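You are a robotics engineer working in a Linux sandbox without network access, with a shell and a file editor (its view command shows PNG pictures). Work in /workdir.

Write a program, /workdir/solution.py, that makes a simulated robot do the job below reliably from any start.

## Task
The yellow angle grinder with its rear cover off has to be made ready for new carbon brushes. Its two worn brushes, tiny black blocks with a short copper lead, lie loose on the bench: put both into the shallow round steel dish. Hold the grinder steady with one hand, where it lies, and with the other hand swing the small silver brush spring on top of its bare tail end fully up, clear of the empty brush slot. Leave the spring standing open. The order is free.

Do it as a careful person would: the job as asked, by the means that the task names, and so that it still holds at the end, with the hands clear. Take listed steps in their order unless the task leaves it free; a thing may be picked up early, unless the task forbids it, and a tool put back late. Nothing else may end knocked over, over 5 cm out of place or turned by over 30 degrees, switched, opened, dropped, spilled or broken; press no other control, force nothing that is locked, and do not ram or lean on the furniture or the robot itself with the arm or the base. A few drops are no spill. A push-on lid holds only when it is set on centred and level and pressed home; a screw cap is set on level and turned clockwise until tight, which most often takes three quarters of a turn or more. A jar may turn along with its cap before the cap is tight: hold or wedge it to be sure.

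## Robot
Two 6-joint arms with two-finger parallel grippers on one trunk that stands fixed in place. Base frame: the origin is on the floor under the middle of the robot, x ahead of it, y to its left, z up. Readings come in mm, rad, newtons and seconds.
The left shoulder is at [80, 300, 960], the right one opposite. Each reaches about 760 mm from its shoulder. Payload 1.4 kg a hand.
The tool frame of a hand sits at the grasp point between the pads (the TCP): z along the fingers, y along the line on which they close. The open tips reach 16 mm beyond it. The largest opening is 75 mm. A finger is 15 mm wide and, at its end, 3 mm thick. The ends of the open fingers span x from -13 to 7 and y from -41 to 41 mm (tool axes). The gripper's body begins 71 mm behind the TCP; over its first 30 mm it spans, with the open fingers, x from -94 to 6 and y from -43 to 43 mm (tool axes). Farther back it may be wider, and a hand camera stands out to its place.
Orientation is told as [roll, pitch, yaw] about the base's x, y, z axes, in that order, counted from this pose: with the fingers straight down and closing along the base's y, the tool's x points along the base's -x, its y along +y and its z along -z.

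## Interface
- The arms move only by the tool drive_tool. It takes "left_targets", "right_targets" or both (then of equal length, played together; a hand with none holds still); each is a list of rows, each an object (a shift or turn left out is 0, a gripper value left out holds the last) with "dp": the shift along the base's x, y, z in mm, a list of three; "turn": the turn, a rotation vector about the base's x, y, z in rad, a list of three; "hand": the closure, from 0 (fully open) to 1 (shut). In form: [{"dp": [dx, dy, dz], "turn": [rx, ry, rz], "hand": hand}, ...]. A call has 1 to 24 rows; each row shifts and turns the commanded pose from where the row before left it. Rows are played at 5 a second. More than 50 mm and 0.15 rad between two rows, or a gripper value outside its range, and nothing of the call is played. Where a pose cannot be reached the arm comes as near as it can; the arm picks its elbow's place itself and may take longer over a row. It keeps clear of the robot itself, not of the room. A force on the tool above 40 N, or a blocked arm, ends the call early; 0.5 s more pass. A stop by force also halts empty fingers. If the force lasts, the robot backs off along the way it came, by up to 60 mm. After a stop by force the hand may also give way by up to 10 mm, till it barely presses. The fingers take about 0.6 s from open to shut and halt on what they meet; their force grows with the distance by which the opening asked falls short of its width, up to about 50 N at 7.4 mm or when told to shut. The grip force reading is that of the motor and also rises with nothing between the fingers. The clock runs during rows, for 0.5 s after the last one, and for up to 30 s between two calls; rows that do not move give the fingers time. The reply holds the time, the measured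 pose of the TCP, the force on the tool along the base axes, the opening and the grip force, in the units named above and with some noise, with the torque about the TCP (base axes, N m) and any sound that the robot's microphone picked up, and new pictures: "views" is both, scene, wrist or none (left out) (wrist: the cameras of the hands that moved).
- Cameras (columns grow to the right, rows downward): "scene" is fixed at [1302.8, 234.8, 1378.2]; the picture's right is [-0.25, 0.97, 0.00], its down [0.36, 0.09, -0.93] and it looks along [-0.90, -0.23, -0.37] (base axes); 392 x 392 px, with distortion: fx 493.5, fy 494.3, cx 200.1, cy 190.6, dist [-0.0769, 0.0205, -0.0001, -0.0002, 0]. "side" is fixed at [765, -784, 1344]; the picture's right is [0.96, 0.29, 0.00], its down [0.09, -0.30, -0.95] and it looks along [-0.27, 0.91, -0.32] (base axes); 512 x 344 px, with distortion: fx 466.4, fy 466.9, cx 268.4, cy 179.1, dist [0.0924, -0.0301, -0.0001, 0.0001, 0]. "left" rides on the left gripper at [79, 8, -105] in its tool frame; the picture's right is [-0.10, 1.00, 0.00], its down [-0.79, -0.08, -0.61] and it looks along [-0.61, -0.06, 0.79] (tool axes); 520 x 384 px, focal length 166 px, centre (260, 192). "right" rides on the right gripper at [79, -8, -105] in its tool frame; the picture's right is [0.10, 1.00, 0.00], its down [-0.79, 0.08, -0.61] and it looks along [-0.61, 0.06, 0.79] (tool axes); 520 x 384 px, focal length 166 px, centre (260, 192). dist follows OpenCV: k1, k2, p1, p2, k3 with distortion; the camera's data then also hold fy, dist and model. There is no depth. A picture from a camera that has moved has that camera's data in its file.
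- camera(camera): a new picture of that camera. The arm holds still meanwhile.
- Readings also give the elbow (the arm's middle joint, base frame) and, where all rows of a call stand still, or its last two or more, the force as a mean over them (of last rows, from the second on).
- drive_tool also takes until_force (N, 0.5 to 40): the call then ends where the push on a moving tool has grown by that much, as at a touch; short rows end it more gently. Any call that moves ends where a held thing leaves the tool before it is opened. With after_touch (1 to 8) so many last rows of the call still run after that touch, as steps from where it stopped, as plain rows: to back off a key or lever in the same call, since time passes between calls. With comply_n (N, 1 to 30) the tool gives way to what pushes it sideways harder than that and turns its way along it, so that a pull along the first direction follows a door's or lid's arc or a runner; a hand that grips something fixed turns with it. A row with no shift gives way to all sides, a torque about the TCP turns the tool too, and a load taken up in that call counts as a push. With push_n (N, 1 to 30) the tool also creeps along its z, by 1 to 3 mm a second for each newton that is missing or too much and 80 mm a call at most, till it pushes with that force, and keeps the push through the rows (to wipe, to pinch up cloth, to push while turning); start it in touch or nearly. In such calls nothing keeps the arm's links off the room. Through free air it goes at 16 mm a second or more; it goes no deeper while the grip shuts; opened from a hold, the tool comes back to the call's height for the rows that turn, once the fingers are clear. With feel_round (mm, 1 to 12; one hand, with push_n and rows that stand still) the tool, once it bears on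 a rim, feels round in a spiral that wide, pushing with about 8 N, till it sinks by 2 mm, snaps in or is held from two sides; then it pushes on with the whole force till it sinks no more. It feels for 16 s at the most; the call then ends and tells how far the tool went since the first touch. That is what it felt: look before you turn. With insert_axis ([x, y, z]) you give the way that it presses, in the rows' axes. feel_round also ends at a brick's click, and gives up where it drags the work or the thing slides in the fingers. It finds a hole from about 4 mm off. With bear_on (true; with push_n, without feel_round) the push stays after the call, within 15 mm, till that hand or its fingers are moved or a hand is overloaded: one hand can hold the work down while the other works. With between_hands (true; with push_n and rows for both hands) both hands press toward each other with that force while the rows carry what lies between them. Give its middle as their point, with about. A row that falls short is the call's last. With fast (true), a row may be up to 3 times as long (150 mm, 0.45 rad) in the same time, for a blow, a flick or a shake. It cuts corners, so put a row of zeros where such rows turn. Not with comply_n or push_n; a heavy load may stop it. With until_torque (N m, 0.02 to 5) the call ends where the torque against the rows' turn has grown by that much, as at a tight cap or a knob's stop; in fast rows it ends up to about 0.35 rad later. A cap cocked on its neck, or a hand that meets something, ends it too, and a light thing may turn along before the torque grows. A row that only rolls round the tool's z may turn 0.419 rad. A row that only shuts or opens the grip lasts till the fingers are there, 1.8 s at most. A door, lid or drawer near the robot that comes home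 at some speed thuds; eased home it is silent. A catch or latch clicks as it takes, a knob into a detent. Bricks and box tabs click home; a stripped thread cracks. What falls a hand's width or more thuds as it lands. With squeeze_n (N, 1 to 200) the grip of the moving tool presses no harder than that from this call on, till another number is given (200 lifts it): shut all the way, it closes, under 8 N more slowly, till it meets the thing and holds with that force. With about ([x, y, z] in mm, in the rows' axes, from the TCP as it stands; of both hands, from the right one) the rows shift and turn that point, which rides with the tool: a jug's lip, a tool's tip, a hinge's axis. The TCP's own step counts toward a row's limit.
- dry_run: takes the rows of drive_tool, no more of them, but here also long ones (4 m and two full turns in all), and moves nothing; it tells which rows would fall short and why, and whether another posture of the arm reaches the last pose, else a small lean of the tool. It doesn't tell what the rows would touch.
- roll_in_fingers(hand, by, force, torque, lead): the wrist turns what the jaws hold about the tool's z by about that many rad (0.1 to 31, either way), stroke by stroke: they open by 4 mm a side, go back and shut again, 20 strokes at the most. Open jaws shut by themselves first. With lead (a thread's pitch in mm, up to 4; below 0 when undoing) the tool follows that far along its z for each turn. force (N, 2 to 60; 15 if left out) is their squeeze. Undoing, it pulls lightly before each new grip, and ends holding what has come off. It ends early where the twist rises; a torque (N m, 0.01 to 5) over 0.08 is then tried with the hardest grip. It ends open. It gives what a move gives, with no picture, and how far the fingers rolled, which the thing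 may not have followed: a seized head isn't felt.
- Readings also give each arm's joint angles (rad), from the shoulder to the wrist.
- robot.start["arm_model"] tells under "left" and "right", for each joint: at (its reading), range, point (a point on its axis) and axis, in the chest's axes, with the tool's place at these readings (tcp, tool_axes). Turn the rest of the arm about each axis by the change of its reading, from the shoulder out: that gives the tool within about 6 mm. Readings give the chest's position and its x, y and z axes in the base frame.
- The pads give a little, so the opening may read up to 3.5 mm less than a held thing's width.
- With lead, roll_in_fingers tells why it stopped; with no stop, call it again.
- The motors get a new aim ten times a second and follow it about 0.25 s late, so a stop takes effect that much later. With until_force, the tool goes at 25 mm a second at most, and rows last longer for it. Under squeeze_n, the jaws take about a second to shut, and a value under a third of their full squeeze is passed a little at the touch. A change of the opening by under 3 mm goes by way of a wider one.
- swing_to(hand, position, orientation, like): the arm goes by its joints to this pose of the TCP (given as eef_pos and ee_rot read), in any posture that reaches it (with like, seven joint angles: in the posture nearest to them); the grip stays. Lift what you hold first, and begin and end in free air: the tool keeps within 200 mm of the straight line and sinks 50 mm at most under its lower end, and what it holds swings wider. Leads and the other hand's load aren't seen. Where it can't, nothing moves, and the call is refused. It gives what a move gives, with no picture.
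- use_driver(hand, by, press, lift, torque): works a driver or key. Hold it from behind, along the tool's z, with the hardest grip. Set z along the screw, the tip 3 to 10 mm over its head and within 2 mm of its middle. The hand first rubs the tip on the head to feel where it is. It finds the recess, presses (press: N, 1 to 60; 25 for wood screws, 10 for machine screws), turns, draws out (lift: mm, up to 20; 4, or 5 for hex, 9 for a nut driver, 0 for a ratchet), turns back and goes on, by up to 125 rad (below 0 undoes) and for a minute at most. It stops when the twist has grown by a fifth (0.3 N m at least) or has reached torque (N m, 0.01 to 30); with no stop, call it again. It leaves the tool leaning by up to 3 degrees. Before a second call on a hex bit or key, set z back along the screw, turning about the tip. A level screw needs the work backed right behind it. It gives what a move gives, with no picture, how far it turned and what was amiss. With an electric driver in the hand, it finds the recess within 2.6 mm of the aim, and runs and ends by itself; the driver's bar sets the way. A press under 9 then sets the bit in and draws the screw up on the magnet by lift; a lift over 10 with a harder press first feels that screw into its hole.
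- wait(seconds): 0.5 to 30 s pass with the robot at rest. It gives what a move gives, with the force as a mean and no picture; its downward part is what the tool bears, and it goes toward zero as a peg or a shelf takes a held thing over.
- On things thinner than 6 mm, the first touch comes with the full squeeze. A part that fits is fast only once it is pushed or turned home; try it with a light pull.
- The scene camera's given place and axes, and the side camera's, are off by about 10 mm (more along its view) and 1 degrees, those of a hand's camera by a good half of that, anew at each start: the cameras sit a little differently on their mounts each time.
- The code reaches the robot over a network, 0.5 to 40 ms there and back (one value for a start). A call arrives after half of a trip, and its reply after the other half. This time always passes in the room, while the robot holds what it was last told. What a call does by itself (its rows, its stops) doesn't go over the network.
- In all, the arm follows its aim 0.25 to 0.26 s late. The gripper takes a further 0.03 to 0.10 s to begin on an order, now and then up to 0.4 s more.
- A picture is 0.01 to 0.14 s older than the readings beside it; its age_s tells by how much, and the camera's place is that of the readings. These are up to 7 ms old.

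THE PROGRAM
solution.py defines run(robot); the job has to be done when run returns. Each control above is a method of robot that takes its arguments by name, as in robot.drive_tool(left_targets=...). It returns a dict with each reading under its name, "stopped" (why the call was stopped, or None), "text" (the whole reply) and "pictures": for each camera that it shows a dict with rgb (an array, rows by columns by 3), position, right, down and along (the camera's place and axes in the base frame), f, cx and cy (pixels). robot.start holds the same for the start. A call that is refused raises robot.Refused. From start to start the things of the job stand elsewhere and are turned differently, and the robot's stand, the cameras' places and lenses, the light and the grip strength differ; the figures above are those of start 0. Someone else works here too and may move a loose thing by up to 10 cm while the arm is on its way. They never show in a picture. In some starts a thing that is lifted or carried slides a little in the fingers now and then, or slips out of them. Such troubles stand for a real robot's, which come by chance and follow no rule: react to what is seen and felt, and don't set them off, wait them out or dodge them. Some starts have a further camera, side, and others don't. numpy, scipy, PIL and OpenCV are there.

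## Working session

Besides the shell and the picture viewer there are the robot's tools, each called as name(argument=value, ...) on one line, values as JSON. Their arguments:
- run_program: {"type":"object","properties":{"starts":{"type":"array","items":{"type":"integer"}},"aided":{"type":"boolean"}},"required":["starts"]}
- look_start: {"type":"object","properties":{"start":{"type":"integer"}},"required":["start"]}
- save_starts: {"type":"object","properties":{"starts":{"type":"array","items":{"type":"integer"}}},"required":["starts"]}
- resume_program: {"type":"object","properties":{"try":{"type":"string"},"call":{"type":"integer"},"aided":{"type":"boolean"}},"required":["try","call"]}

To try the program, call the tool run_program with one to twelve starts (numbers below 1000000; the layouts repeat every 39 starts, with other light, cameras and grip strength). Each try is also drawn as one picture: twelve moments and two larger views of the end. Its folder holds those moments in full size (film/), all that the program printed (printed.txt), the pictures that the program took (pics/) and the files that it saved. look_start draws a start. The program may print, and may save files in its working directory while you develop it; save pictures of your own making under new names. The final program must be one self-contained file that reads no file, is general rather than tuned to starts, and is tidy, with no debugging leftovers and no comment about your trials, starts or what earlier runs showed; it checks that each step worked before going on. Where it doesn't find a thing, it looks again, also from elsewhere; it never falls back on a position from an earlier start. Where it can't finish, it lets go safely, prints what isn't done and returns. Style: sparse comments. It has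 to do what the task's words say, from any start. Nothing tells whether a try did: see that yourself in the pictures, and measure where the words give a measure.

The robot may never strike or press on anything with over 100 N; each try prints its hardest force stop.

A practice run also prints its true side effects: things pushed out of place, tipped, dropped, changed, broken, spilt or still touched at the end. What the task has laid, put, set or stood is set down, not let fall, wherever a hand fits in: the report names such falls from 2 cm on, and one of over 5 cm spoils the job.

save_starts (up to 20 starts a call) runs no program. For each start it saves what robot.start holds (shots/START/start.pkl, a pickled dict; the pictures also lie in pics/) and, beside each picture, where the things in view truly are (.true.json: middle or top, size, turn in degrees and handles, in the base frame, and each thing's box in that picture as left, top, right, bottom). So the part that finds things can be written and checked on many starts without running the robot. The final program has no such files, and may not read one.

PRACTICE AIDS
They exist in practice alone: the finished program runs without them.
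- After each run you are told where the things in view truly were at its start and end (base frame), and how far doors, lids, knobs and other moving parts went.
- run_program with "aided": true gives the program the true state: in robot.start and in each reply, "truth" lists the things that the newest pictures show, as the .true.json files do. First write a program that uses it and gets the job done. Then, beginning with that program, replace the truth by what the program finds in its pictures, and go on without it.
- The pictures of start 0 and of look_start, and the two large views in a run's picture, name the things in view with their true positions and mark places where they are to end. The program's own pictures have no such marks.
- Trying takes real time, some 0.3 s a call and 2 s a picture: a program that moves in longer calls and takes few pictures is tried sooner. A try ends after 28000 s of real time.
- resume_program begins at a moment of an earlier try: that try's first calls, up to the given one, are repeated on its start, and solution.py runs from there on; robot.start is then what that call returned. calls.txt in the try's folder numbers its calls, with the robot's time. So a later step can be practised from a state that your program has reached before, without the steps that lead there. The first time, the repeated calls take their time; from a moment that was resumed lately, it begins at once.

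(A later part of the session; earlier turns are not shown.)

View /workdir/dev/m1.png

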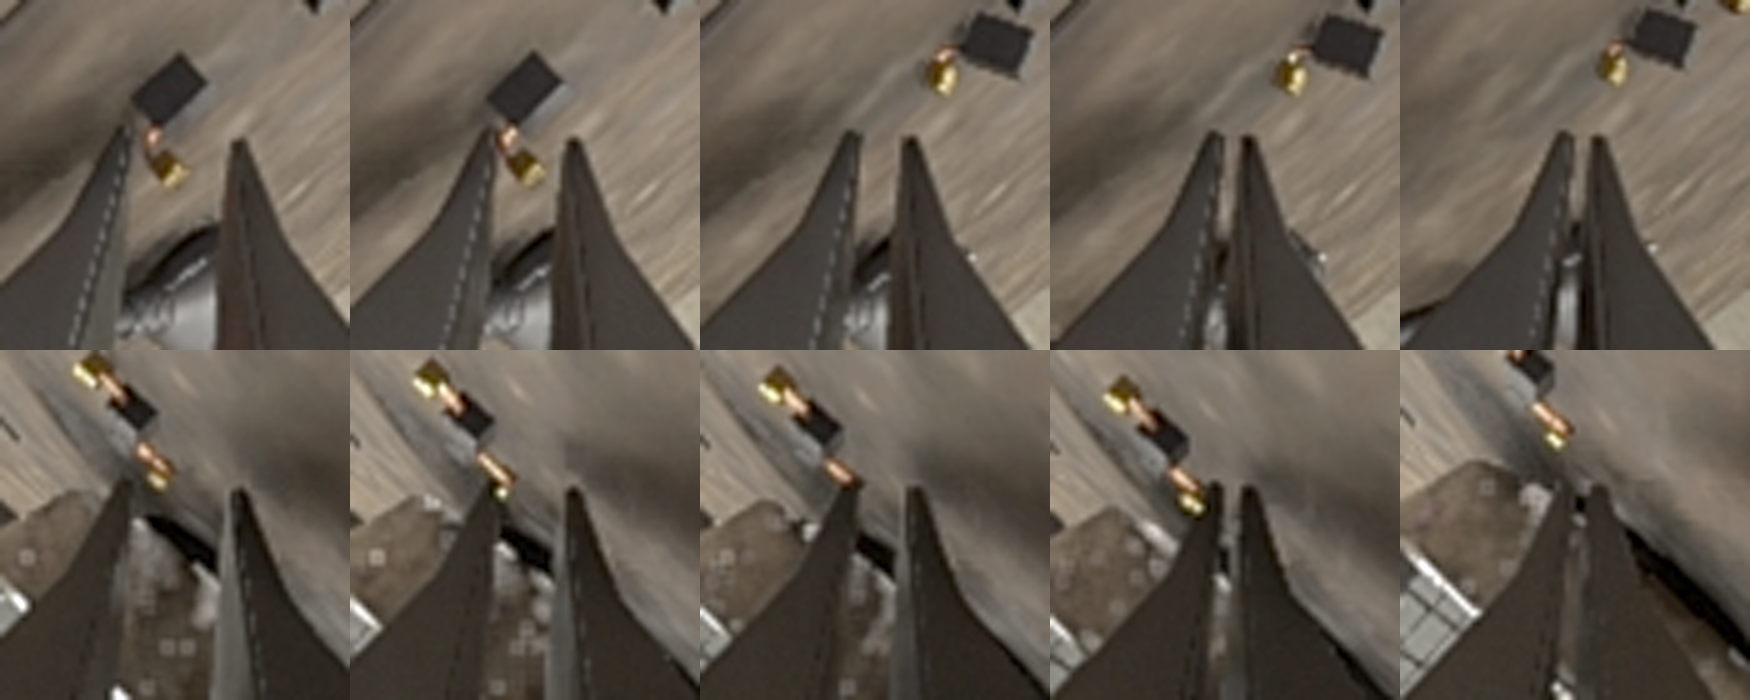

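```bash
cd /workdir && ls && wc -l src/*.py && cat src/a_core.py src/b_room.py
```

```text
dev
pics
runs
shots
solution.py
src
start0
  486 src/a_core.py
  100 src/b_room.py
  184 src/c_find.py
  184 src/d_rig.py
   51 src/e_map.py
  230 src/f_brush.py
  177 src/g_spring.py
   21 src/h_run.py
 1433 total
"""Put the worn brushes into the dish, then hold the grinder and open its brush spring.

All lengths are in mm and all angles in rad.  The arms' readings are off by
several degrees, so each arm is calibrated against its own camera as it goes.
"""
import functools

import cv2
import numpy as np
from scipy import ndimage, signal, sparse
from scipy.optimize import least_squares, minimize
from scipy.sparse.csgraph import connected_components
from scipy.spatial.transform import Rotation

UP = np.array([0.0, 0.0, 1.0])
FINGERS_DOWN = np.diag([-1.0, 1.0, -1.0])
MAX_OPENING, PUSH_OPENING, FINGER_SPHERES = 75.0, 26.0, 46
# Along a finger: z, half its thickness, and the x of its slanted edge.
FINGER_SECTIONS = [(13, 2, -7), (7, 2.5, -10), (0, 3.2, -13), (-8, 4, -20), (-17, 5, -30), (-27, 6.3, -42),
                   (-38, 7.7, -55), (-50, 9.2, -70), (-62, 11, -86)]
FINGERTIP_OUTLINE = np.array([[-5.5, 0, 14.3], [5.5, 0.3, 15.3], [5.5, 2.5, 15.3], [7.5, 6, -4.7]])

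PINCH_OPENING, PINCH_POINT, TIP_CORNERS = 15.0, np.array([0.5, 0, 12.0]), ([-5.5, 5.5], [-1, 1], [15.0])

WORKSPACE = (260, -560), (900, 520)
# First looks of the right hand, mirrored for the left: bearing, reach and height; swing, lean and roll.
LOOKS = [(0.3, 350, 1120, -0.7, 1.3, -1.0), (0.1, 470, 1100, 0.6, 0.6, -1.2), (0.1, 510, 1110, 0.3, 0.6, -1.5),
         (0.0, 660, 1120, 0.5, 1.3, -1.1), (0.5, 540, 1110, -0.2, 0.8, -1.5), (0.45, 500, 1100, 0.0, 0.7, 0.0),
         (0.4, 510, 1120, -0.6, 0.7, 1.3), (0.7, 510, 1120, -0.3, 1.2, 1.5), (0.0, 380, 1110, 0.6, 0.7, 1.5)]
DISH_RADIUS, DISH_HEIGHT, DISH_FLOOR = 74.0, 41.0, 14.0
TRAVEL_GAP, RELEASE_HEIGHT, RELEASE_OPENING = 32.0, DISH_FLOOR + 16, 13.0
# Weights of the log colours, and the limits of their sum.
MATERIALS = {"brass": ([0.9, 0.7, -0.9], (-0.3, 1)), "brass on steel": ([0, 1, -1], (-0.1, 0.6)),
             "carbon": ([-1.2, -0.4, 0.6], (-0.1, 0.8)), "copper": ([1, -1.25, 0.25], (0, 1))}

# The grinder's frame: the origin is the top of the spring's post, y runs toward the gear head.
GRINDER_TILT, POST_HEIGHT = np.radians(8.6), 53.0
GRINDER_AXIS = np.array([-5.0, 0.0, -25.5])
BODY_SECTIONS = np.array([[-60, 17, 28], [-40, 18, 30], [-20, 20, 32], [15, 33, 33], [32, 33, 33],
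                          [50, 33, 33], [68, 33, 33], [82, 33, 33], [114, 35, 42]], float)
BODY_END, HEAD_GRIP = 123.0, (-5, 182, -15)
SPRING_SHUT, SPRING_SWING, SPRING_LENGTH, SPRING_LEVEL = np.radians(-118.5), np.radians(80), 10.1, -0.5
SPRING_OPEN, PUSH_END, FINGERTIP_THICKNESS = np.radians(74), 7.3, 2.8
# Patches on top of the tail: x from and to, y from and to, z, and how much red they show.
HOLDER_PATCHES = [(-9, 0, -5.8, -5.7, -2.8, 1), (-9, 0, -15.8, -15.7, -2.8, 1), (-9, -8.9, -14.4, -6, -2.8, 1),
                  (-0.5, -0.4, -14.4, -6, -2.8, 1), (-7.15, -2, -13.8, -7, -2.8, 0), (-8.4, -1, -17.8, -17.7, -2.8, 0),
                  (-11, -10.9, -14.4, -6, -2.8, 0), (1.5, 1.6, -14.4, -6, -2.8, 0), (-0.3, 0, 0, 0.1, 0, 1)]
TAIL_PATCHES = HOLDER_PATCHES + [(-18.5, -16, -26, 1, -4.3, 1), (6, 8.5, -22, 1, -4.3, 1), (-20, 10, -27.5, -26, -7, 1),
                                 (-13, 3, -22, -19, -6.8, 0), (-8, -4, -3, 0, -6, 0)]


class Failure(Exception):
    """A step could not be carried out."""


# ---------------------------------------------------------------- geometry

def turn(vector):
    return Rotation.from_rotvec(vector).as_matrix()


def turn_vector(matrix):
    return Rotation.from_matrix(matrix).as_rotvec()


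def unit(v):
    return v / np.linalg.norm(v, axis=-1, keepdims=True)


def wrap(angle):
    return (angle + np.pi) % (2 * np.pi) - np.pi


def heading(angle):
    return np.stack([np.cos(angle), np.sin(angle), np.zeros_like(angle)], -1)


def skew(v):
    s = np.zeros(v.shape[:-1] + (3, 3))
    s[..., 0, 1], s[..., 0, 2], s[..., 1, 2] = -v[..., 2], v[..., 1], -v[..., 0]
    return s - np.swapaxes(s, -1, -2)


def grid(*axes):
    return np.stack(np.meshgrid(*axes, indexing="ij"), -1).reshape(-1, len(axes))


def attitude(azimuth, lean, roll=0.0):
    """Tool axes with the fingers leaning out of the vertical toward the azimuth."""
    angles = np.stack(np.broadcast_arrays(azimuth, -np.asarray(lean), -np.asarray(roll)), -1)
    return Rotation.from_euler("ZYZ", angles).as_matrix() @ FINGERS_DOWN


# -------------------------------------------------------------------- arms

class Arm:
    """Kinematics of one arm, and what has been learnt about its errors."""

    BACKLASH = np.radians([0.13, 0, 0, 0, 0, 0])

    def __init__(self, start, name):
        self.name = name
        model = start["arm_model"][name]
        chest, axes = np.array(start["chest position"]), np.array(start["chest axes"])
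        self.joints = [i for i, a in enumerate(model["axis"]) if np.any(a)]
        self.zero = np.array(model["at"])[self.joints]
        self.limits = np.array(model["range"])[self.joints]
        self.points = np.array(model["point"])[self.joints] @ axes + chest
        self.axes = unit(np.array(model["axis"])[self.joints] @ axes)
        self.tcp = np.array(model["tcp"]) @ axes + chest
        self.tool = turn(turn_vector((np.array(model["tool_axes"]) @ axes).T))
        p, a = self.points, self.axes
        wrist = p[5] + a[5] * ((p[4] - p[5]) @ a[5])
        self.wrist_in_tool = (wrist - self.tcp) @ self.tool
        self.lengths = [np.linalg.norm(v) for v in (p[2] - p[1], p[3] - p[2], wrist - p[3])]
        self.shape_zero = self._shape(self.tcp, self.tool)[0]
        self.signs = np.sign([wrap(self._shape(*self.forward(self.zero + 0.05 * e)[:2])[0]
                                   - self.shape_zero) @ e for e in np.eye(6)])

        self.q, self.play = self.zero, np.zeros(6)
        self.read(start)
        self.play = np.zeros(6)
        picture = start["pictures"][name]
        position, rotation = self.forward(self.q)[:2]
        camera = turn(turn_vector(np.array([picture[k] for k in ("right", "down", "along")]).T))
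        self.focal, self.centre = picture["f"], np.array([picture["cx"], picture["cy"]]) - 0.5
        self.picture_shape = picture["rgb"].shape[:2]
        self.lens_nominal = (picture["position"] - position) @ rotation, rotation.T @ camera
        # Joint offsets, sag under gravity, shift and turn of the camera on its mount.
        self.calibration = np.zeros(18)
        self.aim = self.home = self.q.copy()

    def read(self, reply):
        self.position = np.array(reply[self.name + "_eef_pos"])
        self.rotation = Rotation.from_euler("xyz", reply[self.name + "_ee_rot"]).as_matrix() @ FINGERS_DOWN
        self.opening = reply[self.name + "_gripper_width"]
        self.force = np.array(reply[self.name + "_force"])
        q = np.array(reply[self.name + "_joint angles"])[self.joints]
        position, rotation, points, axes = self.forward(q)
        jacobian = np.vstack([np.cross(axes, position - points).T / 0.1, axes.T / 1e-3, np.eye(6) / 1e-3])
        error = np.r_[(self.position - position) / 0.1, turn_vector(self.rotation @ rotation.T) / 1e-3, np.zeros(6)]
        q = q + np.linalg.lstsq(jacobian, error, rcond=None)[0]
        self.q, self.play = q, np.clip(self.play - (q - self.q), -self.BACKLASH, self.BACKLASH)

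    def forward(self, q):
        """Tool position and axes, and each joint's point and axis."""
        rotation, shift, points, axes = np.eye(3), np.zeros(3), [], []
        for point, axis, step in zip(self.points, self.axes, turn(self.axes * (q - self.zero)[:, None])):
            points.append(rotation @ point + shift)
            axes.append(rotation @ axis)
            shift = shift + rotation @ (point - step @ point)
            rotation = rotation @ step
        return rotation @ self.tcp + shift, rotation @ self.tool, np.array(points), np.array(axes)

    def _shape(self, position, rotation):
        """The six geometric angles of the arm for tool poses, and the cosine of the elbow's bend."""
        upper, fore, hand = self.lengths
        wrist = position + rotation @ self.wrist_in_tool - self.points[0]
        azimuth = np.arctan2(wrist[..., 1], wrist[..., 0])
        out, side = heading(azimuth), heading(azimuth + np.pi / 2)
        x, z = rotation[..., 0], rotation[..., 2]
        lean = np.arctan2((z * out).sum(-1), -z[..., 2])
        shoulder = self.points[1] - self.points[0]
        r = np.hypot(wrist[..., 0], wrist[..., 1]) - np.hypot(*shoulder[:2]) - hand * np.sin(lean)
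        h = wrist[..., 2] - shoulder[2] + hand * np.cos(lean)
        stretch = (r * r + h * h - upper ** 2 - fore ** 2) / (2 * upper * fore)
        bend = np.arccos(np.clip(stretch, -1, 1))
        rise = np.arctan2(r, h) - np.arctan2(fore * np.sin(bend), upper + fore * np.cos(bend))
        across = unit(np.cross(side, z))
        roll = np.arctan2((x * np.cross(z, across)).sum(-1), (x * across).sum(-1))
        swing = np.arcsin(np.clip((z * side).sum(-1), -1, 1))
        return np.stack([azimuth, rise, bend, np.pi - lean - rise - bend, swing, roll], -1), stretch

    def inverse(self, position, rotation):
        """Motor angles that truly bring the tool to these poses, and their margin to the arm's limits."""
        shape, stretch = self._shape(position, rotation)
        q = self.zero + self.signs * wrap(shape - self.shape_zero) - self.calibration[:6] - self.play
        if q.ndim == 1:
            q = q - self.calibration[6:12] * self.levers(q)
        margin = np.minimum(q - self.limits[:, 0], self.limits[:, 1] - q).min(-1)
        return q, np.minimum(margin, (0.975 - stretch) * 2)

    def levers(self, q):
        """How strongly the hand's weight loads each joint."""
        position, rotation, points, axes = self.forward(q)
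        load = np.cross(position + rotation @ [-45.0, 0.0, -110.0] - points, -UP)
        return (load * axes).sum(1) / [400, 400, 400, 130, 55, 55]

    def true_angles(self, q):
        return q + self.calibration[:6] + self.calibration[6:12] * self.levers(q) + self.play

    def pose(self, q=None):
        return self.forward(self.true_angles(self.q if q is None else q))[:2]

    def locate(self, point):
        position, rotation = self.pose()
        return position + rotation @ point

    def lens(self):
        """The camera's place and axes in the tool frame."""
        place, axes = self.lens_nominal
        return place + self.calibration[12:15], axes @ turn(self.calibration[15:])

    def free_mask(self, opening):
        """The part of the camera's picture that the hand itself does not hide."""
        mask, (place, axes) = np.full(self.picture_shape, 255, np.uint8), self.lens()
        finger = np.array([[8, -2, 18], [-8, -2, 18], [8, 5, 18], [12, 24, -62], [14, 22, -76], [-92, -4, -66]])
        parts = [grid([-95, 12], [-50, 50], [-88, -62]), grid([-80, -8], [-35, 35], [-150, -85])]
        for part in parts + [(finger + [0, opening / 2, 0]) * [1, side, 1] for side in (-1, 1)]:
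            local = (part - place) @ axes
            pixels = local[:, :2] / np.maximum(local[:, 2:], 10) * self.focal + self.centre
            cv2.fillConvexPoly(mask, cv2.convexHull(pixels.round().astype(np.int32)), 0)
        return mask

    def raised(self, q, angle):
        """The same posture, lifted at the shoulder."""
        return q - angle * self.signs[1] * np.eye(6)[1]

    def reach(self, point):
        return np.hypot(*(point - self.points[0])[:2])

    def azimuth(self, point):
        d = np.asarray(point) - self.points[0]
        return np.arctan2(d[..., 1], d[..., 0])


# ------------------------------------------------- pictures and calibration

class View:
    """A picture of a hand camera and the place it was taken from."""

    def __init__(self, arm, picture):
        self.arm, self.rgb, self.f, self.centre = arm, picture["rgb"], arm.focal, arm.centre
        self.q, self.opening, self.levers = arm.q + arm.play, arm.opening, arm.levers(arm.q)
        self.play = np.zeros(6)
        self.place()
        self.free = arm.free_mask(arm.opening)
        self.light = np.log(self.rgb.astype(np.float32).mean(2) + 10)

    def yellow(self):
        red, green, blue = cv2.split(self.rgb.astype(np.float32))
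        return np.clip((np.minimum(red, 1.4 * green) - blue) / (red + 25) * 4 - 1.2, 0, 1)

    def contrast(self):
        """For each material, how much more like it each pixel is than its surroundings."""
        ratio = np.log((self.rgb + np.float32(10)) / (cv2.medianBlur(self.rgb, 41) + np.float32(10)))
        return {name: (ratio @ np.float32(weights)).clip(*limits) for name, (weights, limits) in MATERIALS.items()}

    def foreign(self):
        """How surely each pixel shows something other than the bench around it."""
        small = cv2.resize(self.rgb, None, fx=0.25, fy=0.25, interpolation=cv2.INTER_AREA)
        bench = cv2.resize(cv2.medianBlur(small, 25), self.rgb.shape[1::-1])
        ratio = np.log((cv2.GaussianBlur(self.rgb.astype(np.float32), (0, 0), 0.6) + 4) / (bench + 4.0))
        blue, bright = ratio[..., 2] - ratio[..., 0], ratio.mean(2)
        sign = np.max([blue / 0.16, -blue / 0.35, np.abs(bright) / 0.8], 0).clip(0, 1)
        return ndimage.grey_closing(sign.astype(np.float32), 3)

    def place(self):
        """Update the pose; return its derivatives by the joints' play and by the calibration."""
        arm = self.arm
        q = self.q + arm.calibration[:6] + arm.calibration[6:12] * self.levers + self.play
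        self.tool_position, self.tool_rotation, points, axes = arm.forward(q)
        place, lens = arm.lens()
        self.position = self.tool_position + self.tool_rotation @ place
        self.rotation = self.tool_rotation @ lens
        by_joint = np.vstack([np.cross(axes, self.position - points).T, axes.T])
        by_mount = np.zeros((6, 6))
        by_mount[:3, :3], by_mount[3:, 3:] = self.tool_rotation, self.rotation
        return by_joint, np.hstack([by_joint, by_joint * self.levers, by_mount])

    def project(self, points):
        local = (points - self.position) @ self.rotation
        depth = np.maximum(local[..., 2:], 1e-3)
        return local[..., :2] / depth * self.f + self.centre

    def rays(self, pixels):
        plane = (pixels - self.centre) / self.f
        return unit(np.concatenate([plane, np.ones_like(plane[..., :1])], -1) @ self.rotation.T)

    def sample(self, points, image=None):
        """Values of the picture at these points, and whether each point is in sight."""
        pixels = self.project(points).astype(np.float32)
        flat = pixels.reshape(-1, 2)
        padded = np.pad(flat, ((0, -len(flat) % 1024), (0, 0))).reshape(-1, 1024, 2)
        image = self.rgb if image is None else image
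        values = cv2.remap(image, padded, None, cv2.INTER_LINEAR, borderMode=cv2.BORDER_REPLICATE)
< truncated lines 307-349 >
...f.SPREAD, len(arms)) ** -2.0)
        self.learnt = self.information
        self.restart()

    def restart(self):
        """Forget the features but keep what they told about the arms."""
        self.mean = np.concatenate([arm.calibration for arm in self.arms])
        self.information = self.learnt
        self.views, self.links, self.first = [], [], [0]

    def add(self, view):
        grey = cv2.cvtColor(view.rgb, cv2.COLOR_RGB2GRAY)
        grey = (255 * (grey / 255.0) ** 0.7).astype(np.uint8)
        keys, words = self.sift.detectAndCompute(grey, cv2.erode(view.free, np.ones((21, 21), np.uint8)))
        view.pixels = np.array([k.pt for k in keys]).reshape(-1, 2)
        view.words = np.sqrt(words / words.sum(1, keepdims=True)) if keys else np.zeros((0, 128))
        gaps = [np.linalg.norm(v.position - view.position) + 150 * np.linalg.norm(v.rotation - view.rotation)
                for v in self.views]
        for i in np.argsort(gaps)[:8]:
            self.links.append(self._match(self.views[i], view) + [self.first[i], self.first[-1]])
        self.views.append(view)
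        self.first.append(self.first[-1] + len(view.pixels))

    def sight_fingers(self, arm):
        """Pin the camera on its mount by where the open fingertips show in its pictures."""
        views = [v for v in self.views if v.arm is arm and v.opening > MAX_OPENING - 2]
        bright = np.percentile([v.rgb.mean(2) for v in views], 80, axis=0)
        image = ndimage.gaussian_filter(np.log(np.minimum(bright, np.percentile(bright, 60)) + 10), 0.7)
        view, k = views[0], 18 * self.arms.index(arm) + 12
        shifts = grid(np.arange(-7, 7, 0.1), np.arange(-7, 7, 0.1))
        for side in (-1, 1):
            outline = (FINGERTIP_OUTLINE + [0, MAX_OPENING / 2, 0]) * [1, side, 1]
            corners = view.project(view.tool_position + outline @ view.tool_rotation.T)
            contrast = np.zeros(len(shifts))
            for a, b in zip(corners, corners[1:]):
                normal = unit((b - a)[::-1] * [1, -1])
                normal *= np.sign(normal @ (a + b - 2 * corners.mean(0)))
                for point in np.linspace(a, b, 9)[1:-1]:
                    outside, inside = (ndimage.map_coordinates(image, (point + n + shifts).T[::-1], order=1)
                                       for n in (normal, -normal))
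                    contrast += (outside - inside) / 21
            if contrast.max() < 0.12:
                continue
            place, axes = arm.lens()
            local = (outline[1] - place) @ axes
            by_local = np.c_[np.eye(2), -local[:2] / local[2]] * view.f / local[2]
            jacobian = np.zeros((2, len(self.mean)))
            jacobian[:, k:k + 6] = by_local @ np.hstack([-axes.T, skew(local)])
            self._observe(jacobian, shifts[contrast.argmax()], 0.4)

    def level(self, slope):
        """Use the knowledge that the bench, which shows with this slope, is level."""
        jacobian = np.zeros((2, len(self.mean)))
        for view in self.views:
            k = 18 * self.arms.index(view.arm)
            jacobian[:, k:k + 18] += view.place()[1][3:5] / len(self.views)
        self._observe(jacobian, np.array([-slope[1], slope[0]]), 0.001)

    def _observe(self, jacobian, error, spread):
        error = error + jacobian @ (np.concatenate([arm.calibration for arm in self.arms]) - self.mean)
        self.information = self.information + jacobian.T @ jacobian / spread ** 2
        self.mean = self.mean + np.linalg.solve(self.information, jacobian.T @ error / spread ** 2)

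    @staticmethod
    def _match(a, b):
        none = np.zeros((0, 2), int)
        if min(len(a.words), len(b.words)) < 15:
            return none
        likeness = a.words @ b.words.T
        second, best = np.partition(likeness, -2, axis=1)[:, -2:].T
        j = likeness.argmax(1)
        i = np.nonzero((likeness.argmax(0)[j] == np.arange(len(j))) & (1 - best < 0.62 * (1 - second)) & (best > 0.9))[0]
        j = j[i]
        ra, rb, base = a.rays(a.pixels[i]), b.rays(b.pixels[j]), b.position - a.position
        plausible = np.linalg.norm(ra - rb, axis=1) < 0.15 + np.linalg.norm(base) / 50
        if np.linalg.norm(base) > 30:
            plausible &= (np.abs((unit(np.cross(base, ra)) * rb).sum(1)) < 0.15) & ((ra - rb) @ unit(base) > -0.15)
        i, j = i[plausible], j[plausible]
        if len(i) < 15:
            return none
        _, good = cv2.findEssentialMat((a.pixels[i] - a.centre) / a.f, (b.pixels[j] - b.centre) / b.f,
                                       np.eye(3), cv2.RANSAC, 0.999, 1 / a.f)
        return none if good is None or good.sum() < 14 else np.c_[i, j][good.ravel() > 0]

    def _tracks(self):
        """For each sighting of a feature: its view, its track and its pixel."""
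        links, total = np.vstack(self.links), self.first[-1]
        label = connected_components(sparse.coo_matrix((np.ones(len(links)), links.T), (total, total)), False)[1]
        view = np.repeat(np.arange(len(self.views)), np.diff(self.first))
        keep = np.unique(label * len(self.views) + view, return_index=True)[1]
        keep = keep[np.bincount(label[keep])[label[keep]] >= 2]
        track = np.unique(label[keep], return_inverse=True)[1]
        return view[keep], track, np.vstack([(v.pixels - v.centre) / v.f for v in self.views])[keep]

    def solve(self, rounds=4, doubt=1.5):
        """Refine everything; doubt is the pixel error still believed in the first round."""
        views, n = self.views, len(self.views)
        if not sum(map(len, self.links)):
            return
        index, track, seen = self._tracks()
        count, focal = track.max() + 1, views[0].f
        anchor = np.unique(track, return_index=True)[1]
        origin = np.array([v.position for v in views])[index[anchor]]
        basis = np.array([v.rotation for v in views])[index[anchor]]
        # Each feature is a direction from its first camera and an inverse depth.
        state = np.c_[seen[anchor], np.full(count, 1e-3)]

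        def blocks(jacobian, columns, width):
            return sparse.bsr_matrix((jacobian, columns, np.arange(len(columns) + 1)),
                                     shape=(2 * len(columns), width * jacobian.shape[2])).tocsr()

        for step in range(-3, rounds):
            chain = np.zeros((6 * n, 6 * n + len(self.mean)))
            for i, v in enumerate(views):
                k, rows = 6 * n + 18 * self.arms.index(v.arm), slice(6 * i, 6 * i + 6)
                chain[rows, rows], chain[rows, k:k + 18] = v.place()
            axes = np.array([v.rotation.T for v in views])[index]
            base = origin[track] - np.array([v.position for v in views])[index]
            by_state = np.concatenate([basis[track][:, :, :2], base[:, :, None]], 2)
            ray = np.einsum("nij,nj->ni", by_state, state[track]) + basis[track][:, :, 2]
            local = np.einsum("nij,nj->ni", axes, ray)
            depth = np.maximum(local[:, 2:], 0.05)
            error = (seen - local[:, :2] / depth) * focal
            size = np.linalg.norm(error, axis=1)
            scale = max(0.6, doubt * 0.7 ** step) * (30 if step == -3 else 1)
            weight = ((local[:, 2] > 0.05) / np.sqrt(1 + (size / scale) ** 2) / 0.4)[:, None]
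            by_ray = (axes[:, :2] - local[:, :2, None] / depth[:, None] * axes[:, 2:]) * (weight * focal / depth)[:, None]
            by_point, residual = by_ray @ by_state, (error * weight).ravel()
            normal = np.tile(np.diag([1.0, 1.0, 1e4]), (count, 1, 1))
            np.add.at(normal, track, by_point.transpose(0, 2, 1) @ by_point)
            inverse = sparse.bsr_matrix((np.linalg.inv(normal), np.arange(count), np.arange(count + 1))).tocsr()
            points = blocks(by_point, track, count)
            pull = points.T @ residual
            if step >= 0:
                cameras = blocks(np.concatenate([-by_ray * state[track, 2, None, None], by_ray @ skew(ray)], 2), index, n)
                mixed = cameras.T @ points
                reduced = (cameras.T @ cameras - mixed @ inverse @ mixed.T).toarray()
                prior = np.diag(np.r_[np.tile(self.PLAY, n) ** -2.0, np.zeros(len(self.mean))])
                prior[6 * n:, 6 * n:] = self.information
                away = np.concatenate([v.play for v in views] + [arm.calibration for arm in self.arms])
                away[6 * n:] -= self.mean
                covariance = np.linalg.inv(chain.T @ reduced @ chain + prior)
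                change = covariance @ (chain.T @ (cameras.T @ residual - mixed @ (inverse @ pull)) - prior @ away)
                pull = pull - mixed.T @ (chain @ change)
                for v, d in zip(views, change[:6 * n].reshape(-1, 6)):
                    v.play += d
                for arm, d in zip(self.arms, change[6 * n:].reshape(-1, 18)):
                    arm.calibration += d
            state += (inverse @ pull).reshape(-1, 3)
            state[:, 2] = state[:, 2].clip(-1e-4, 0.04)

        self.learnt = np.linalg.inv(covariance[6 * n:, 6 * n:])
        for i, v in enumerate(views):
            v.place()
            v.support = int(((index == i) & (size < 1)).sum())
# ---------------------------------------------------------------- the bench

def sweep_planes(views, area, heights):
    """For each cell the height at which the pictures agree best, and how well they agree there."""
    scores = []
    for height in heights:
        total, squares, count, count_squares = np.zeros((4,) + area.shape, np.float32)
        for view in views:
            image, seen = view.on_plane(view.light, area, height)
            steepness = np.clip(1.5 - area.distance(view.position) / max(view.position[2] - height, 1) / 2, 0, 1)
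            weight = cv2.erode(seen.astype(np.uint8), np.ones((7, 7))) * steepness.astype(np.float32)
            detail = area.blur(image, 1.6) - area.blur(image, 6)
            detail *= weight / np.sqrt(area.blur(detail ** 2, 6) + 1e-5)
            total += detail
            squares += detail ** 2
            count += weight
            count_squares += weight ** 2
        scores.append(area.blur(total ** 2 - squares, 5) / (area.blur(count ** 2 - count_squares, 5) + 1.5))
    scores = np.array(scores)
    best = scores.argmax(0).clip(1, len(heights) - 2)
    below, peak, above = (np.take_along_axis(scores, best[None] + k, 0)[0] for k in (-1, 0, 1))
    between = (above - below) / np.maximum(4 * peak - 2 * above - 2 * below, 1e-6)
    agreement = np.where(scores.max(0) > peak, 0, peak - scores.min(0).clip(0))
    return heights[best] + between.clip(-1, 1) * (heights[1] - heights[0]), agreement


def fit_bench(views, area, heights):
    """The height of the bench in the middle of the area, and its slope."""
    relief, score = sweep_planes(views, area, heights)
    sure = score > 0.25
    if sure.mean() < 0.03:
        raise Failure("the bench is not to be seen")
    relief, design = relief[sure], np.c_[np.ones(sure.sum()), area.xy[sure] - area.xy.mean((0, 1))]
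    votes = [(np.abs(relief - height) < 5).sum() for height in heights]
    plane = np.array([heights[np.argmax(votes)], 0, 0])
    for scale in (6, 5, 4, 3, 2, 2, 1.5, 1.5, 1, 1, 1):
        weight = 1 / (1 + ((design @ plane - relief) / scale) ** 2)
        plane = np.linalg.lstsq(design * weight[:, None], relief * weight, rcond=None)[0]
    return plane[0], plane[1:]


def hand_spheres(arm, opening):
    """Spheres that cover the hand (tool frame: x, y, z, radius), those of the fingers first."""
    finger = np.array([[x, radius, z, radius] for z, radius, edge in FINGER_SECTIONS
                       for x in np.linspace(edge + radius, 7 - radius, 2 + (z < -10))])
    fingers = ((finger + [0, opening / 2, 0, 0])[:, None] * [[1, 1, 1, 1], [1, -1, 1, 1]]).reshape(-1, 4)
    camera = arm.lens()[0]
    rest = [[-44, 0, -125, 40], [*arm.wrist_in_tool, 42], [*(camera + [3, 0, -4]), 17],
            [*(camera - [25, 0, 10]), 11], [*(camera - [50, 0, 15]), 11]]
    return np.vstack([fingers, grid([-74, -44, -14], [-24, 0, 24], [-90], [22]), rest])


class Room:
    """What stands on the bench, and how far the hands are from it."""

    STEP, LEVELS = 4.0, 44

    def __init__(self, views, bench, dish, grinder):
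        self.bench, self.dish, self.grinder = bench, dish, grinder
        self.area = Area(*WORKSPACE, self.STEP)
        fine = Area(*WORKSPACE, self.STEP / 2)
        relief, score = sweep_planes(views, fine, bench + np.arange(-8, 104, 4.0))
        self.bare = fine.blur((score > 0.25) & (np.abs(relief - bench) < 5), 20)[::2, ::2]
        relief = np.where(score > 0.25, relief - bench, 0)
        patches = ndimage.label((relief > 5) & (ndimage.morphological_gradient(relief, 3) < 5))[0]
        solid = ndimage.binary_dilation((patches > 0) & (np.bincount(patches.ravel())[patches] > 35))
        relief = ndimage.maximum_filter(np.where(solid, relief, 0), 2)[::2, ::2][:self.area.shape[0], :self.area.shape[1]]
        yellow = blend(views, lambda v: v.yellow, self.area, bench + 45) > 0.65
        relief = np.maximum(relief, 70 * ndimage.binary_opening(yellow, iterations=3))
        tops = np.dstack([self.area.xy, bench + relief])
        modelled = (self.area.distance(dish) < DISH_RADIUS + 14) | (self.from_grinder(tops) < 22)
        self.relief = np.where(modelled, 0, relief)
        free = self.relief[..., None] < 4 + self.STEP * np.arange(self.LEVELS)
        self.distance = ndimage.distance_transform_edt(free, self.STEP).astype(np.float32)

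    def from_grinder(self, points):
        local = (points - self.grinder[:3]) @ grinder_axes(self.grinder[3]) - GRINDER_AXIS
        x, y, z = np.moveaxis(local, -1, 0)
        distances = [np.maximum(np.hypot(x, z) - radius, np.maximum(a - y, y - b))
                     for a, b, radius in ((-80, 0, 25), (0, 100, 33), (100, 205, 41))]
        return np.min(distances + [np.maximum(np.hypot(x, y - 175) - 64, z + 18)], 0)

    def from_dish(self, points):
        radius, height = np.linalg.norm(points[..., :2] - self.dish[:2], axis=-1), points[..., 2] - self.bench
        wall = np.interp(height, [DISH_FLOOR, DISH_HEIGHT], [DISH_RADIUS - 13, DISH_RADIUS])
        return np.hypot(np.abs(radius - wall), np.maximum(height - DISH_HEIGHT, 0)) - 2

    def from_clutter(self, points):
        cells = (points - [*self.area.corner, self.bench + 4]) / self.STEP
        return ndimage.map_coordinates(self.distance, np.moveaxis(cells, -1, 0), order=1, mode="nearest")

    def on_bench(self, point):
        return ndimage.map_coordinates(self.bare, np.c_[(point[:2] - self.area.corner) / self.STEP], order=0)[0] > 0.15

    def gaps(self, points):
        return np.min([self.from_grinder(points), self.from_dish(points), self.from_clutter(points)], 0)

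    def in_sight(self, target, eyes):
        """Whether nothing stands between the target and each of the eyes."""
        return self.gaps(target + unit(eyes - target)[:, None] * np.c_[np.arange(24, 110, 6)]).min(1) > 3
```

```bash
cd /workdir && cat src/c_find.py
```

```text
# ------------------------------------------------------------ finding things

def climb(score, best, steps, rounds=8, tries=150):
    """Maximise a score, which takes many guesses at once, by ever smaller random steps."""
    rng = np.random.default_rng(0)
    for k in range(rounds):
        guesses = np.vstack([best, best + rng.normal(size=(tries, len(best))) * steps * 0.65 ** k])
        scores = score(guesses)
        best = guesses[scores.argmax()]
    return best, scores.max()


def peaks(image, area, spacing, count):
    """The cells of the highest local maxima."""
    cells = np.argwhere(image == ndimage.maximum_filter(image, int(spacing / area.step) | 1))
    return [tuple(c) for c in cells[np.argsort(-image[tuple(cells.T)])[:count]]]


def blend(views, image, area, height, prior=0.1, treat=lambda plane: plane):
    """The mean of the views' images on a level plane; near and steep views count most."""
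    total, weights = 0, prior
    for view in views:
        plane, seen = view.on_plane(image(view), area, height)
        drop = max(view.position[2] - height, 1)
        distance = np.hypot(area.distance(view.position), drop)
        weight = cv2.erode(seen.astype(np.uint8), np.ones((5, 5))) * drop / distance * (200 / distance) ** 2
        total, weights = total + treat(plane) * weight, weights + weight
    return total / weights


def find_dish(views, area, bench):
    """The middle of the dish's rim, and the share of the rim that shows as an edge."""
    def edges(plane):
        across, along = np.gradient(area.blur(plane, 1.5), area.step)
        slope = across + 1j * along
        return slope ** 2 / (area.blur(np.abs(slope) ** 2, 3) + 1e-4)

    reach = (DISH_RADIUS + 6) // area.step * area.step
    offset = Area([-reach] * 2, [reach] * 2, area.step).xy @ [1, 1j]
    ring = np.exp(-(np.abs(offset) - DISH_RADIUS) ** 2 / 8)
    ring = ring * np.exp(-2j * np.angle(offset)) / ring.sum()
    best = (None, 0)
    for height in bench + DISH_HEIGHT + np.arange(-4, 5, 2):
        score = signal.fftconvolve(blend(views, lambda v: v.light, area, height, treat=edges), ring, "same").real
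        if score.max() > best[1]:
            best = np.r_[area.xy.reshape(-1, 2)[score.argmax()], height], score.max()
    return best


def grinder_axes(yaw):
    return Rotation.from_euler("ZX", np.stack([yaw, np.full_like(yaw, GRINDER_TILT)], -1)).as_matrix()


def on_grinder(pose, points):
    """Points of the grinder's own frame in the room, for one or many poses (x, y, z, yaw)."""
    return np.asarray(points) @ np.swapaxes(grinder_axes(pose[..., 3]), -1, -2) + pose[..., None, :3]


def body_score(views, poses, gap):
    """How well the yellow in the pictures ends at the outline that the grinder's body would have."""
    y, inner, outer = BODY_SECTIONS.T
    middles = on_grinder(poses, np.outer(np.r_[y, BODY_END], [0, 1, 0]) + GRINDER_AXIS)
    axis, total, weights = grinder_axes(poses[:, 3])[:, None, :, 1], 0, 1.0
    for view in views:
        side = np.cross(axis, view.position - middles)
        distance, side = np.linalg.norm(side, axis=-1, keepdims=True), unit(side)
        facing, pairs = np.cross(side, axis), []
        for radius, end in ((inner - gap, -gap), (outer + gap, gap)):
            cosine = np.minimum(radius[:, None] / distance[:, :-1], 1)
            near = middles[:, :-1] + radius[:, None] * cosine * facing[:, :-1]
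            wide = radius[:, None] * np.sqrt(1 - cosine ** 2) * side[:, :-1]
            flange = middles[:, -1:] + end * axis + 35 * facing[:, -1:] + np.c_[[-15, -5, 5, 15]] * side[:, -1:]
            pairs.append(np.hstack([near + wide, near - wide, flange]))
        yellow, seen = view.sample(np.array(pairs), view.yellow)
        weight = seen.all(0) * (200 / np.linalg.norm(pairs[0] - view.position, axis=-1)) ** 2
        total, weights = total + weight * (yellow[0] - yellow[1]), weights + weight
    return (total / weights).mean(1)


def find_grinder(views, area, bench):
    """The pose of the grinder by its yellow body, and how well it fits."""
    yellow = area.blur(blend(views, lambda v: v.yellow, area, bench + 55), 15)
    fits = []
    for cell in peaks(yellow, area, 80, 4):
        along, yaw = grid([20, 50, 80, 110], np.arange(-np.pi, np.pi, 0.2)).T
        guesses = np.c_[np.r_[area.xy[cell], bench + POST_HEIGHT] - along[:, None] * heading(yaw + np.pi / 2), yaw]
        for guess in guesses[np.argsort(-body_score(views, guesses, 14))[:4]]:
            fits.append(climb(lambda poses: body_score(views, poses, 10), guess, [12, 12, 0, 0.12], 4, 60))
    pose = max(fits, key=lambda fit: fit[1])[0]
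    return climb(lambda poses: body_score(views, poses, 2.5), pose, [4, 4, 2, 0.04])


def tail_score(views, poses, patches):
    """How well the red in the pictures correlates with that of patches on the tail."""
    points = [grid(np.arange(x0, x1, 1.2), np.arange(y0, y1, 1.2), [z], [red]) for x0, x1, y0, y1, z, red in patches]
    points, expected = np.hsplit(np.vstack(points), [3])
    total = 0
    for view in views:
        red, seen = view.sample(on_grinder(poses, points), np.sqrt(view.rgb[..., 0], dtype=np.float32))
        count = seen.sum(1, keepdims=True) + 1e-6
        a, b = (seen * (v - (v * seen).sum(1, keepdims=True) / count) for v in (red, expected.T))
        total = total + (a * b).sum(1) / np.sqrt((a * a).sum(1) * (b * b).sum(1) + 1e-6) * seen.mean(1)
    return total / len(views)


def fit_tail(views, pose, doubt=5.0):
    """The grinder's pose from close pictures of its brush holder, and how well the holder fits."""
    pose = climb(lambda poses: tail_score(views, poses, TAIL_PATCHES), pose, [doubt, doubt, 2, 0], 5, 400)[0]
    return climb(lambda poses: tail_score(views, poses, HOLDER_PATCHES), pose, [0.8, 0.8, 0.8, 0], 6)


def spring_angle(views, pose):
    """How far the spring stands open, by the silver line of its arm, and how clearly that line shows."""
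    angles = np.radians(np.arange(-6.0, 87))
    out, across = heading(SPRING_SHUT + angles)[:, None], heading(SPRING_SHUT + angles + np.pi / 2)[:, None]
    line, total = out * np.c_[np.arange(4.5, SPRING_LENGTH, 0.7)] + SPRING_LEVEL * UP, 0
    for view in views:
        own = climb(lambda poses: tail_score([view], poses, HOLDER_PATCHES), pose, [0.7, 0.7, 0, 0], 5, 60)[0]
        (middle, *beside), seen = view.sample(on_grinder(own, np.array([line + k * across for k in (0, -1.6, 1.6)])),
                                              np.log(view.rgb[..., 2] + np.float32(25)))
        total = total + (seen.all(0) * (middle - np.max(beside, 0))).mean(1)
    return angles[total.argmax()], total.max() / len(views)


def spots(image, area, size, reach, rank):
    """How far the image stands out from a ring round each cell, of which the highest rank - 1 places may be taken."""
    image = area.blur(image, size)
    shifts = np.round(reach * heading(np.arange(12) * np.pi / 6)[:, :2] / area.step)
    ring = np.sort([ndimage.shift(image, shift, order=0, mode="nearest") for shift in shifts], 0)
    return image - ring[-rank].clip(0)


def find_brushes(views, area, bench, count=8):
    """Places where a brass terminal shows beside a carbon block, as (score, terminal), the best first."""
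    heights = bench + np.arange(2, 17, 1.5)
    brass = np.array([spots(blend(views, lambda v: v.contrast["brass"], area, h, 0.2), area, 1, 8, 1) for h in heights])
    carbon = spots(blend(views, lambda v: v.contrast["carbon"], area, bench + 2.5, 0.2), area, 1.5, 11, 2)
    alone = (1.1 - 1.5 * area.blur(blend(views, lambda v: v.yellow, area, bench + 10), 12)).clip(0.2, 1)
    found = []
    for cell in peaks(brass.max(0), area, 18, 8 * count):
        column, block = brass[(...,) + cell], carbon[area.distance(area.xy[cell]) < 14].max()
        score = np.sqrt(max(column.max(), 0) * max(block, 0)) * alone[cell]
        found.append((score, np.r_[area.xy[cell], heights[column.argmax()]]))
    return sorted(found, key=lambda f: -f[0])[:count]


def examine_brush(views, place, bench):
    """From close pictures: how much like a brush the thing here is, its terminal, and the solid points round that."""
    score, terminal = find_brushes(views, Area(place - 30, place + 30, 0.5), bench, 3)[0]
    step, across = 1.25, np.arange(-20, 21, 1.25)
    points = np.r_[terminal[:2], bench] + grid(across, across, np.arange(1.5, 20, step))
    foreign, seen = map(np.array, zip(*(view.sample(points, view.foreign) for view in views)))
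    solid = (np.where(seen, foreign, 1).min(0) > 0.6) & (seen.sum(0) >= 2)
    near = solid & (np.linalg.norm(points - terminal, axis=1) < 3.5)
    if near.sum() > 8:
        terminal = points[near].mean(0)
    distance = np.linalg.norm(points - terminal, axis=1)

    # Other things have brass tabs too, but on a thick body and with no copper lead.
    depth = ndimage.distance_transform_edt(np.pad(solid.reshape(len(across), len(across), -1), 1), step)
    thickness = depth[1:-1, 1:-1, 1:-1].ravel()[distance < 15].max()
    lead = points[(distance > 2.5) & (distance < 7)]
    copper = np.sort([np.multiply(*view.sample(lead, view.contrast["copper"])) for view in views], 0)[-2].max()
    needed = 0.1 + 0.04 * max(thickness - 4.5, 0)
    print("[%.2f thick %.1f copper %.2f]" % (score, thickness, copper), end=" ")  #dbg
    return score * min(copper / needed, 1) ** 2, terminal, points[solid & (distance > 4.5)]


def count_terminals(views, dish, bench):
    """The number of brass terminals that show in the dish."""
    points = grid(np.arange(-66.0, 67), np.arange(-66.0, 67), np.arange(1, 20, 1.5))
    points = points[np.hypot(*points.T[:2]) < 66] + [*dish[:2], bench + DISH_FLOOR]
    blurs = [1.1 * view.f / np.linalg.norm(view.position - dish) for view in views]
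    brass = np.array([np.multiply(*view.sample(points, cv2.GaussianBlur(view.contrast["brass on steel"], (0, 0), blur)))
                      for view, blur in zip(views, blurs)])
    for count in range(2):
        score = (brass.mean(0) + np.sort(brass, 0)[-2]) / 2
        print("%.2f" % score.max(), (points[score.argmax()] - dish).round(), end=" ")  #dbg
        if score.max() < 0.18:
            return count
        best = points[score.argmax()]
        for values, view in zip(brass, views):
            values[np.linalg.norm(np.cross(points - best, unit(best - view.position)), axis=1) < 7] = 0
    return 2
```

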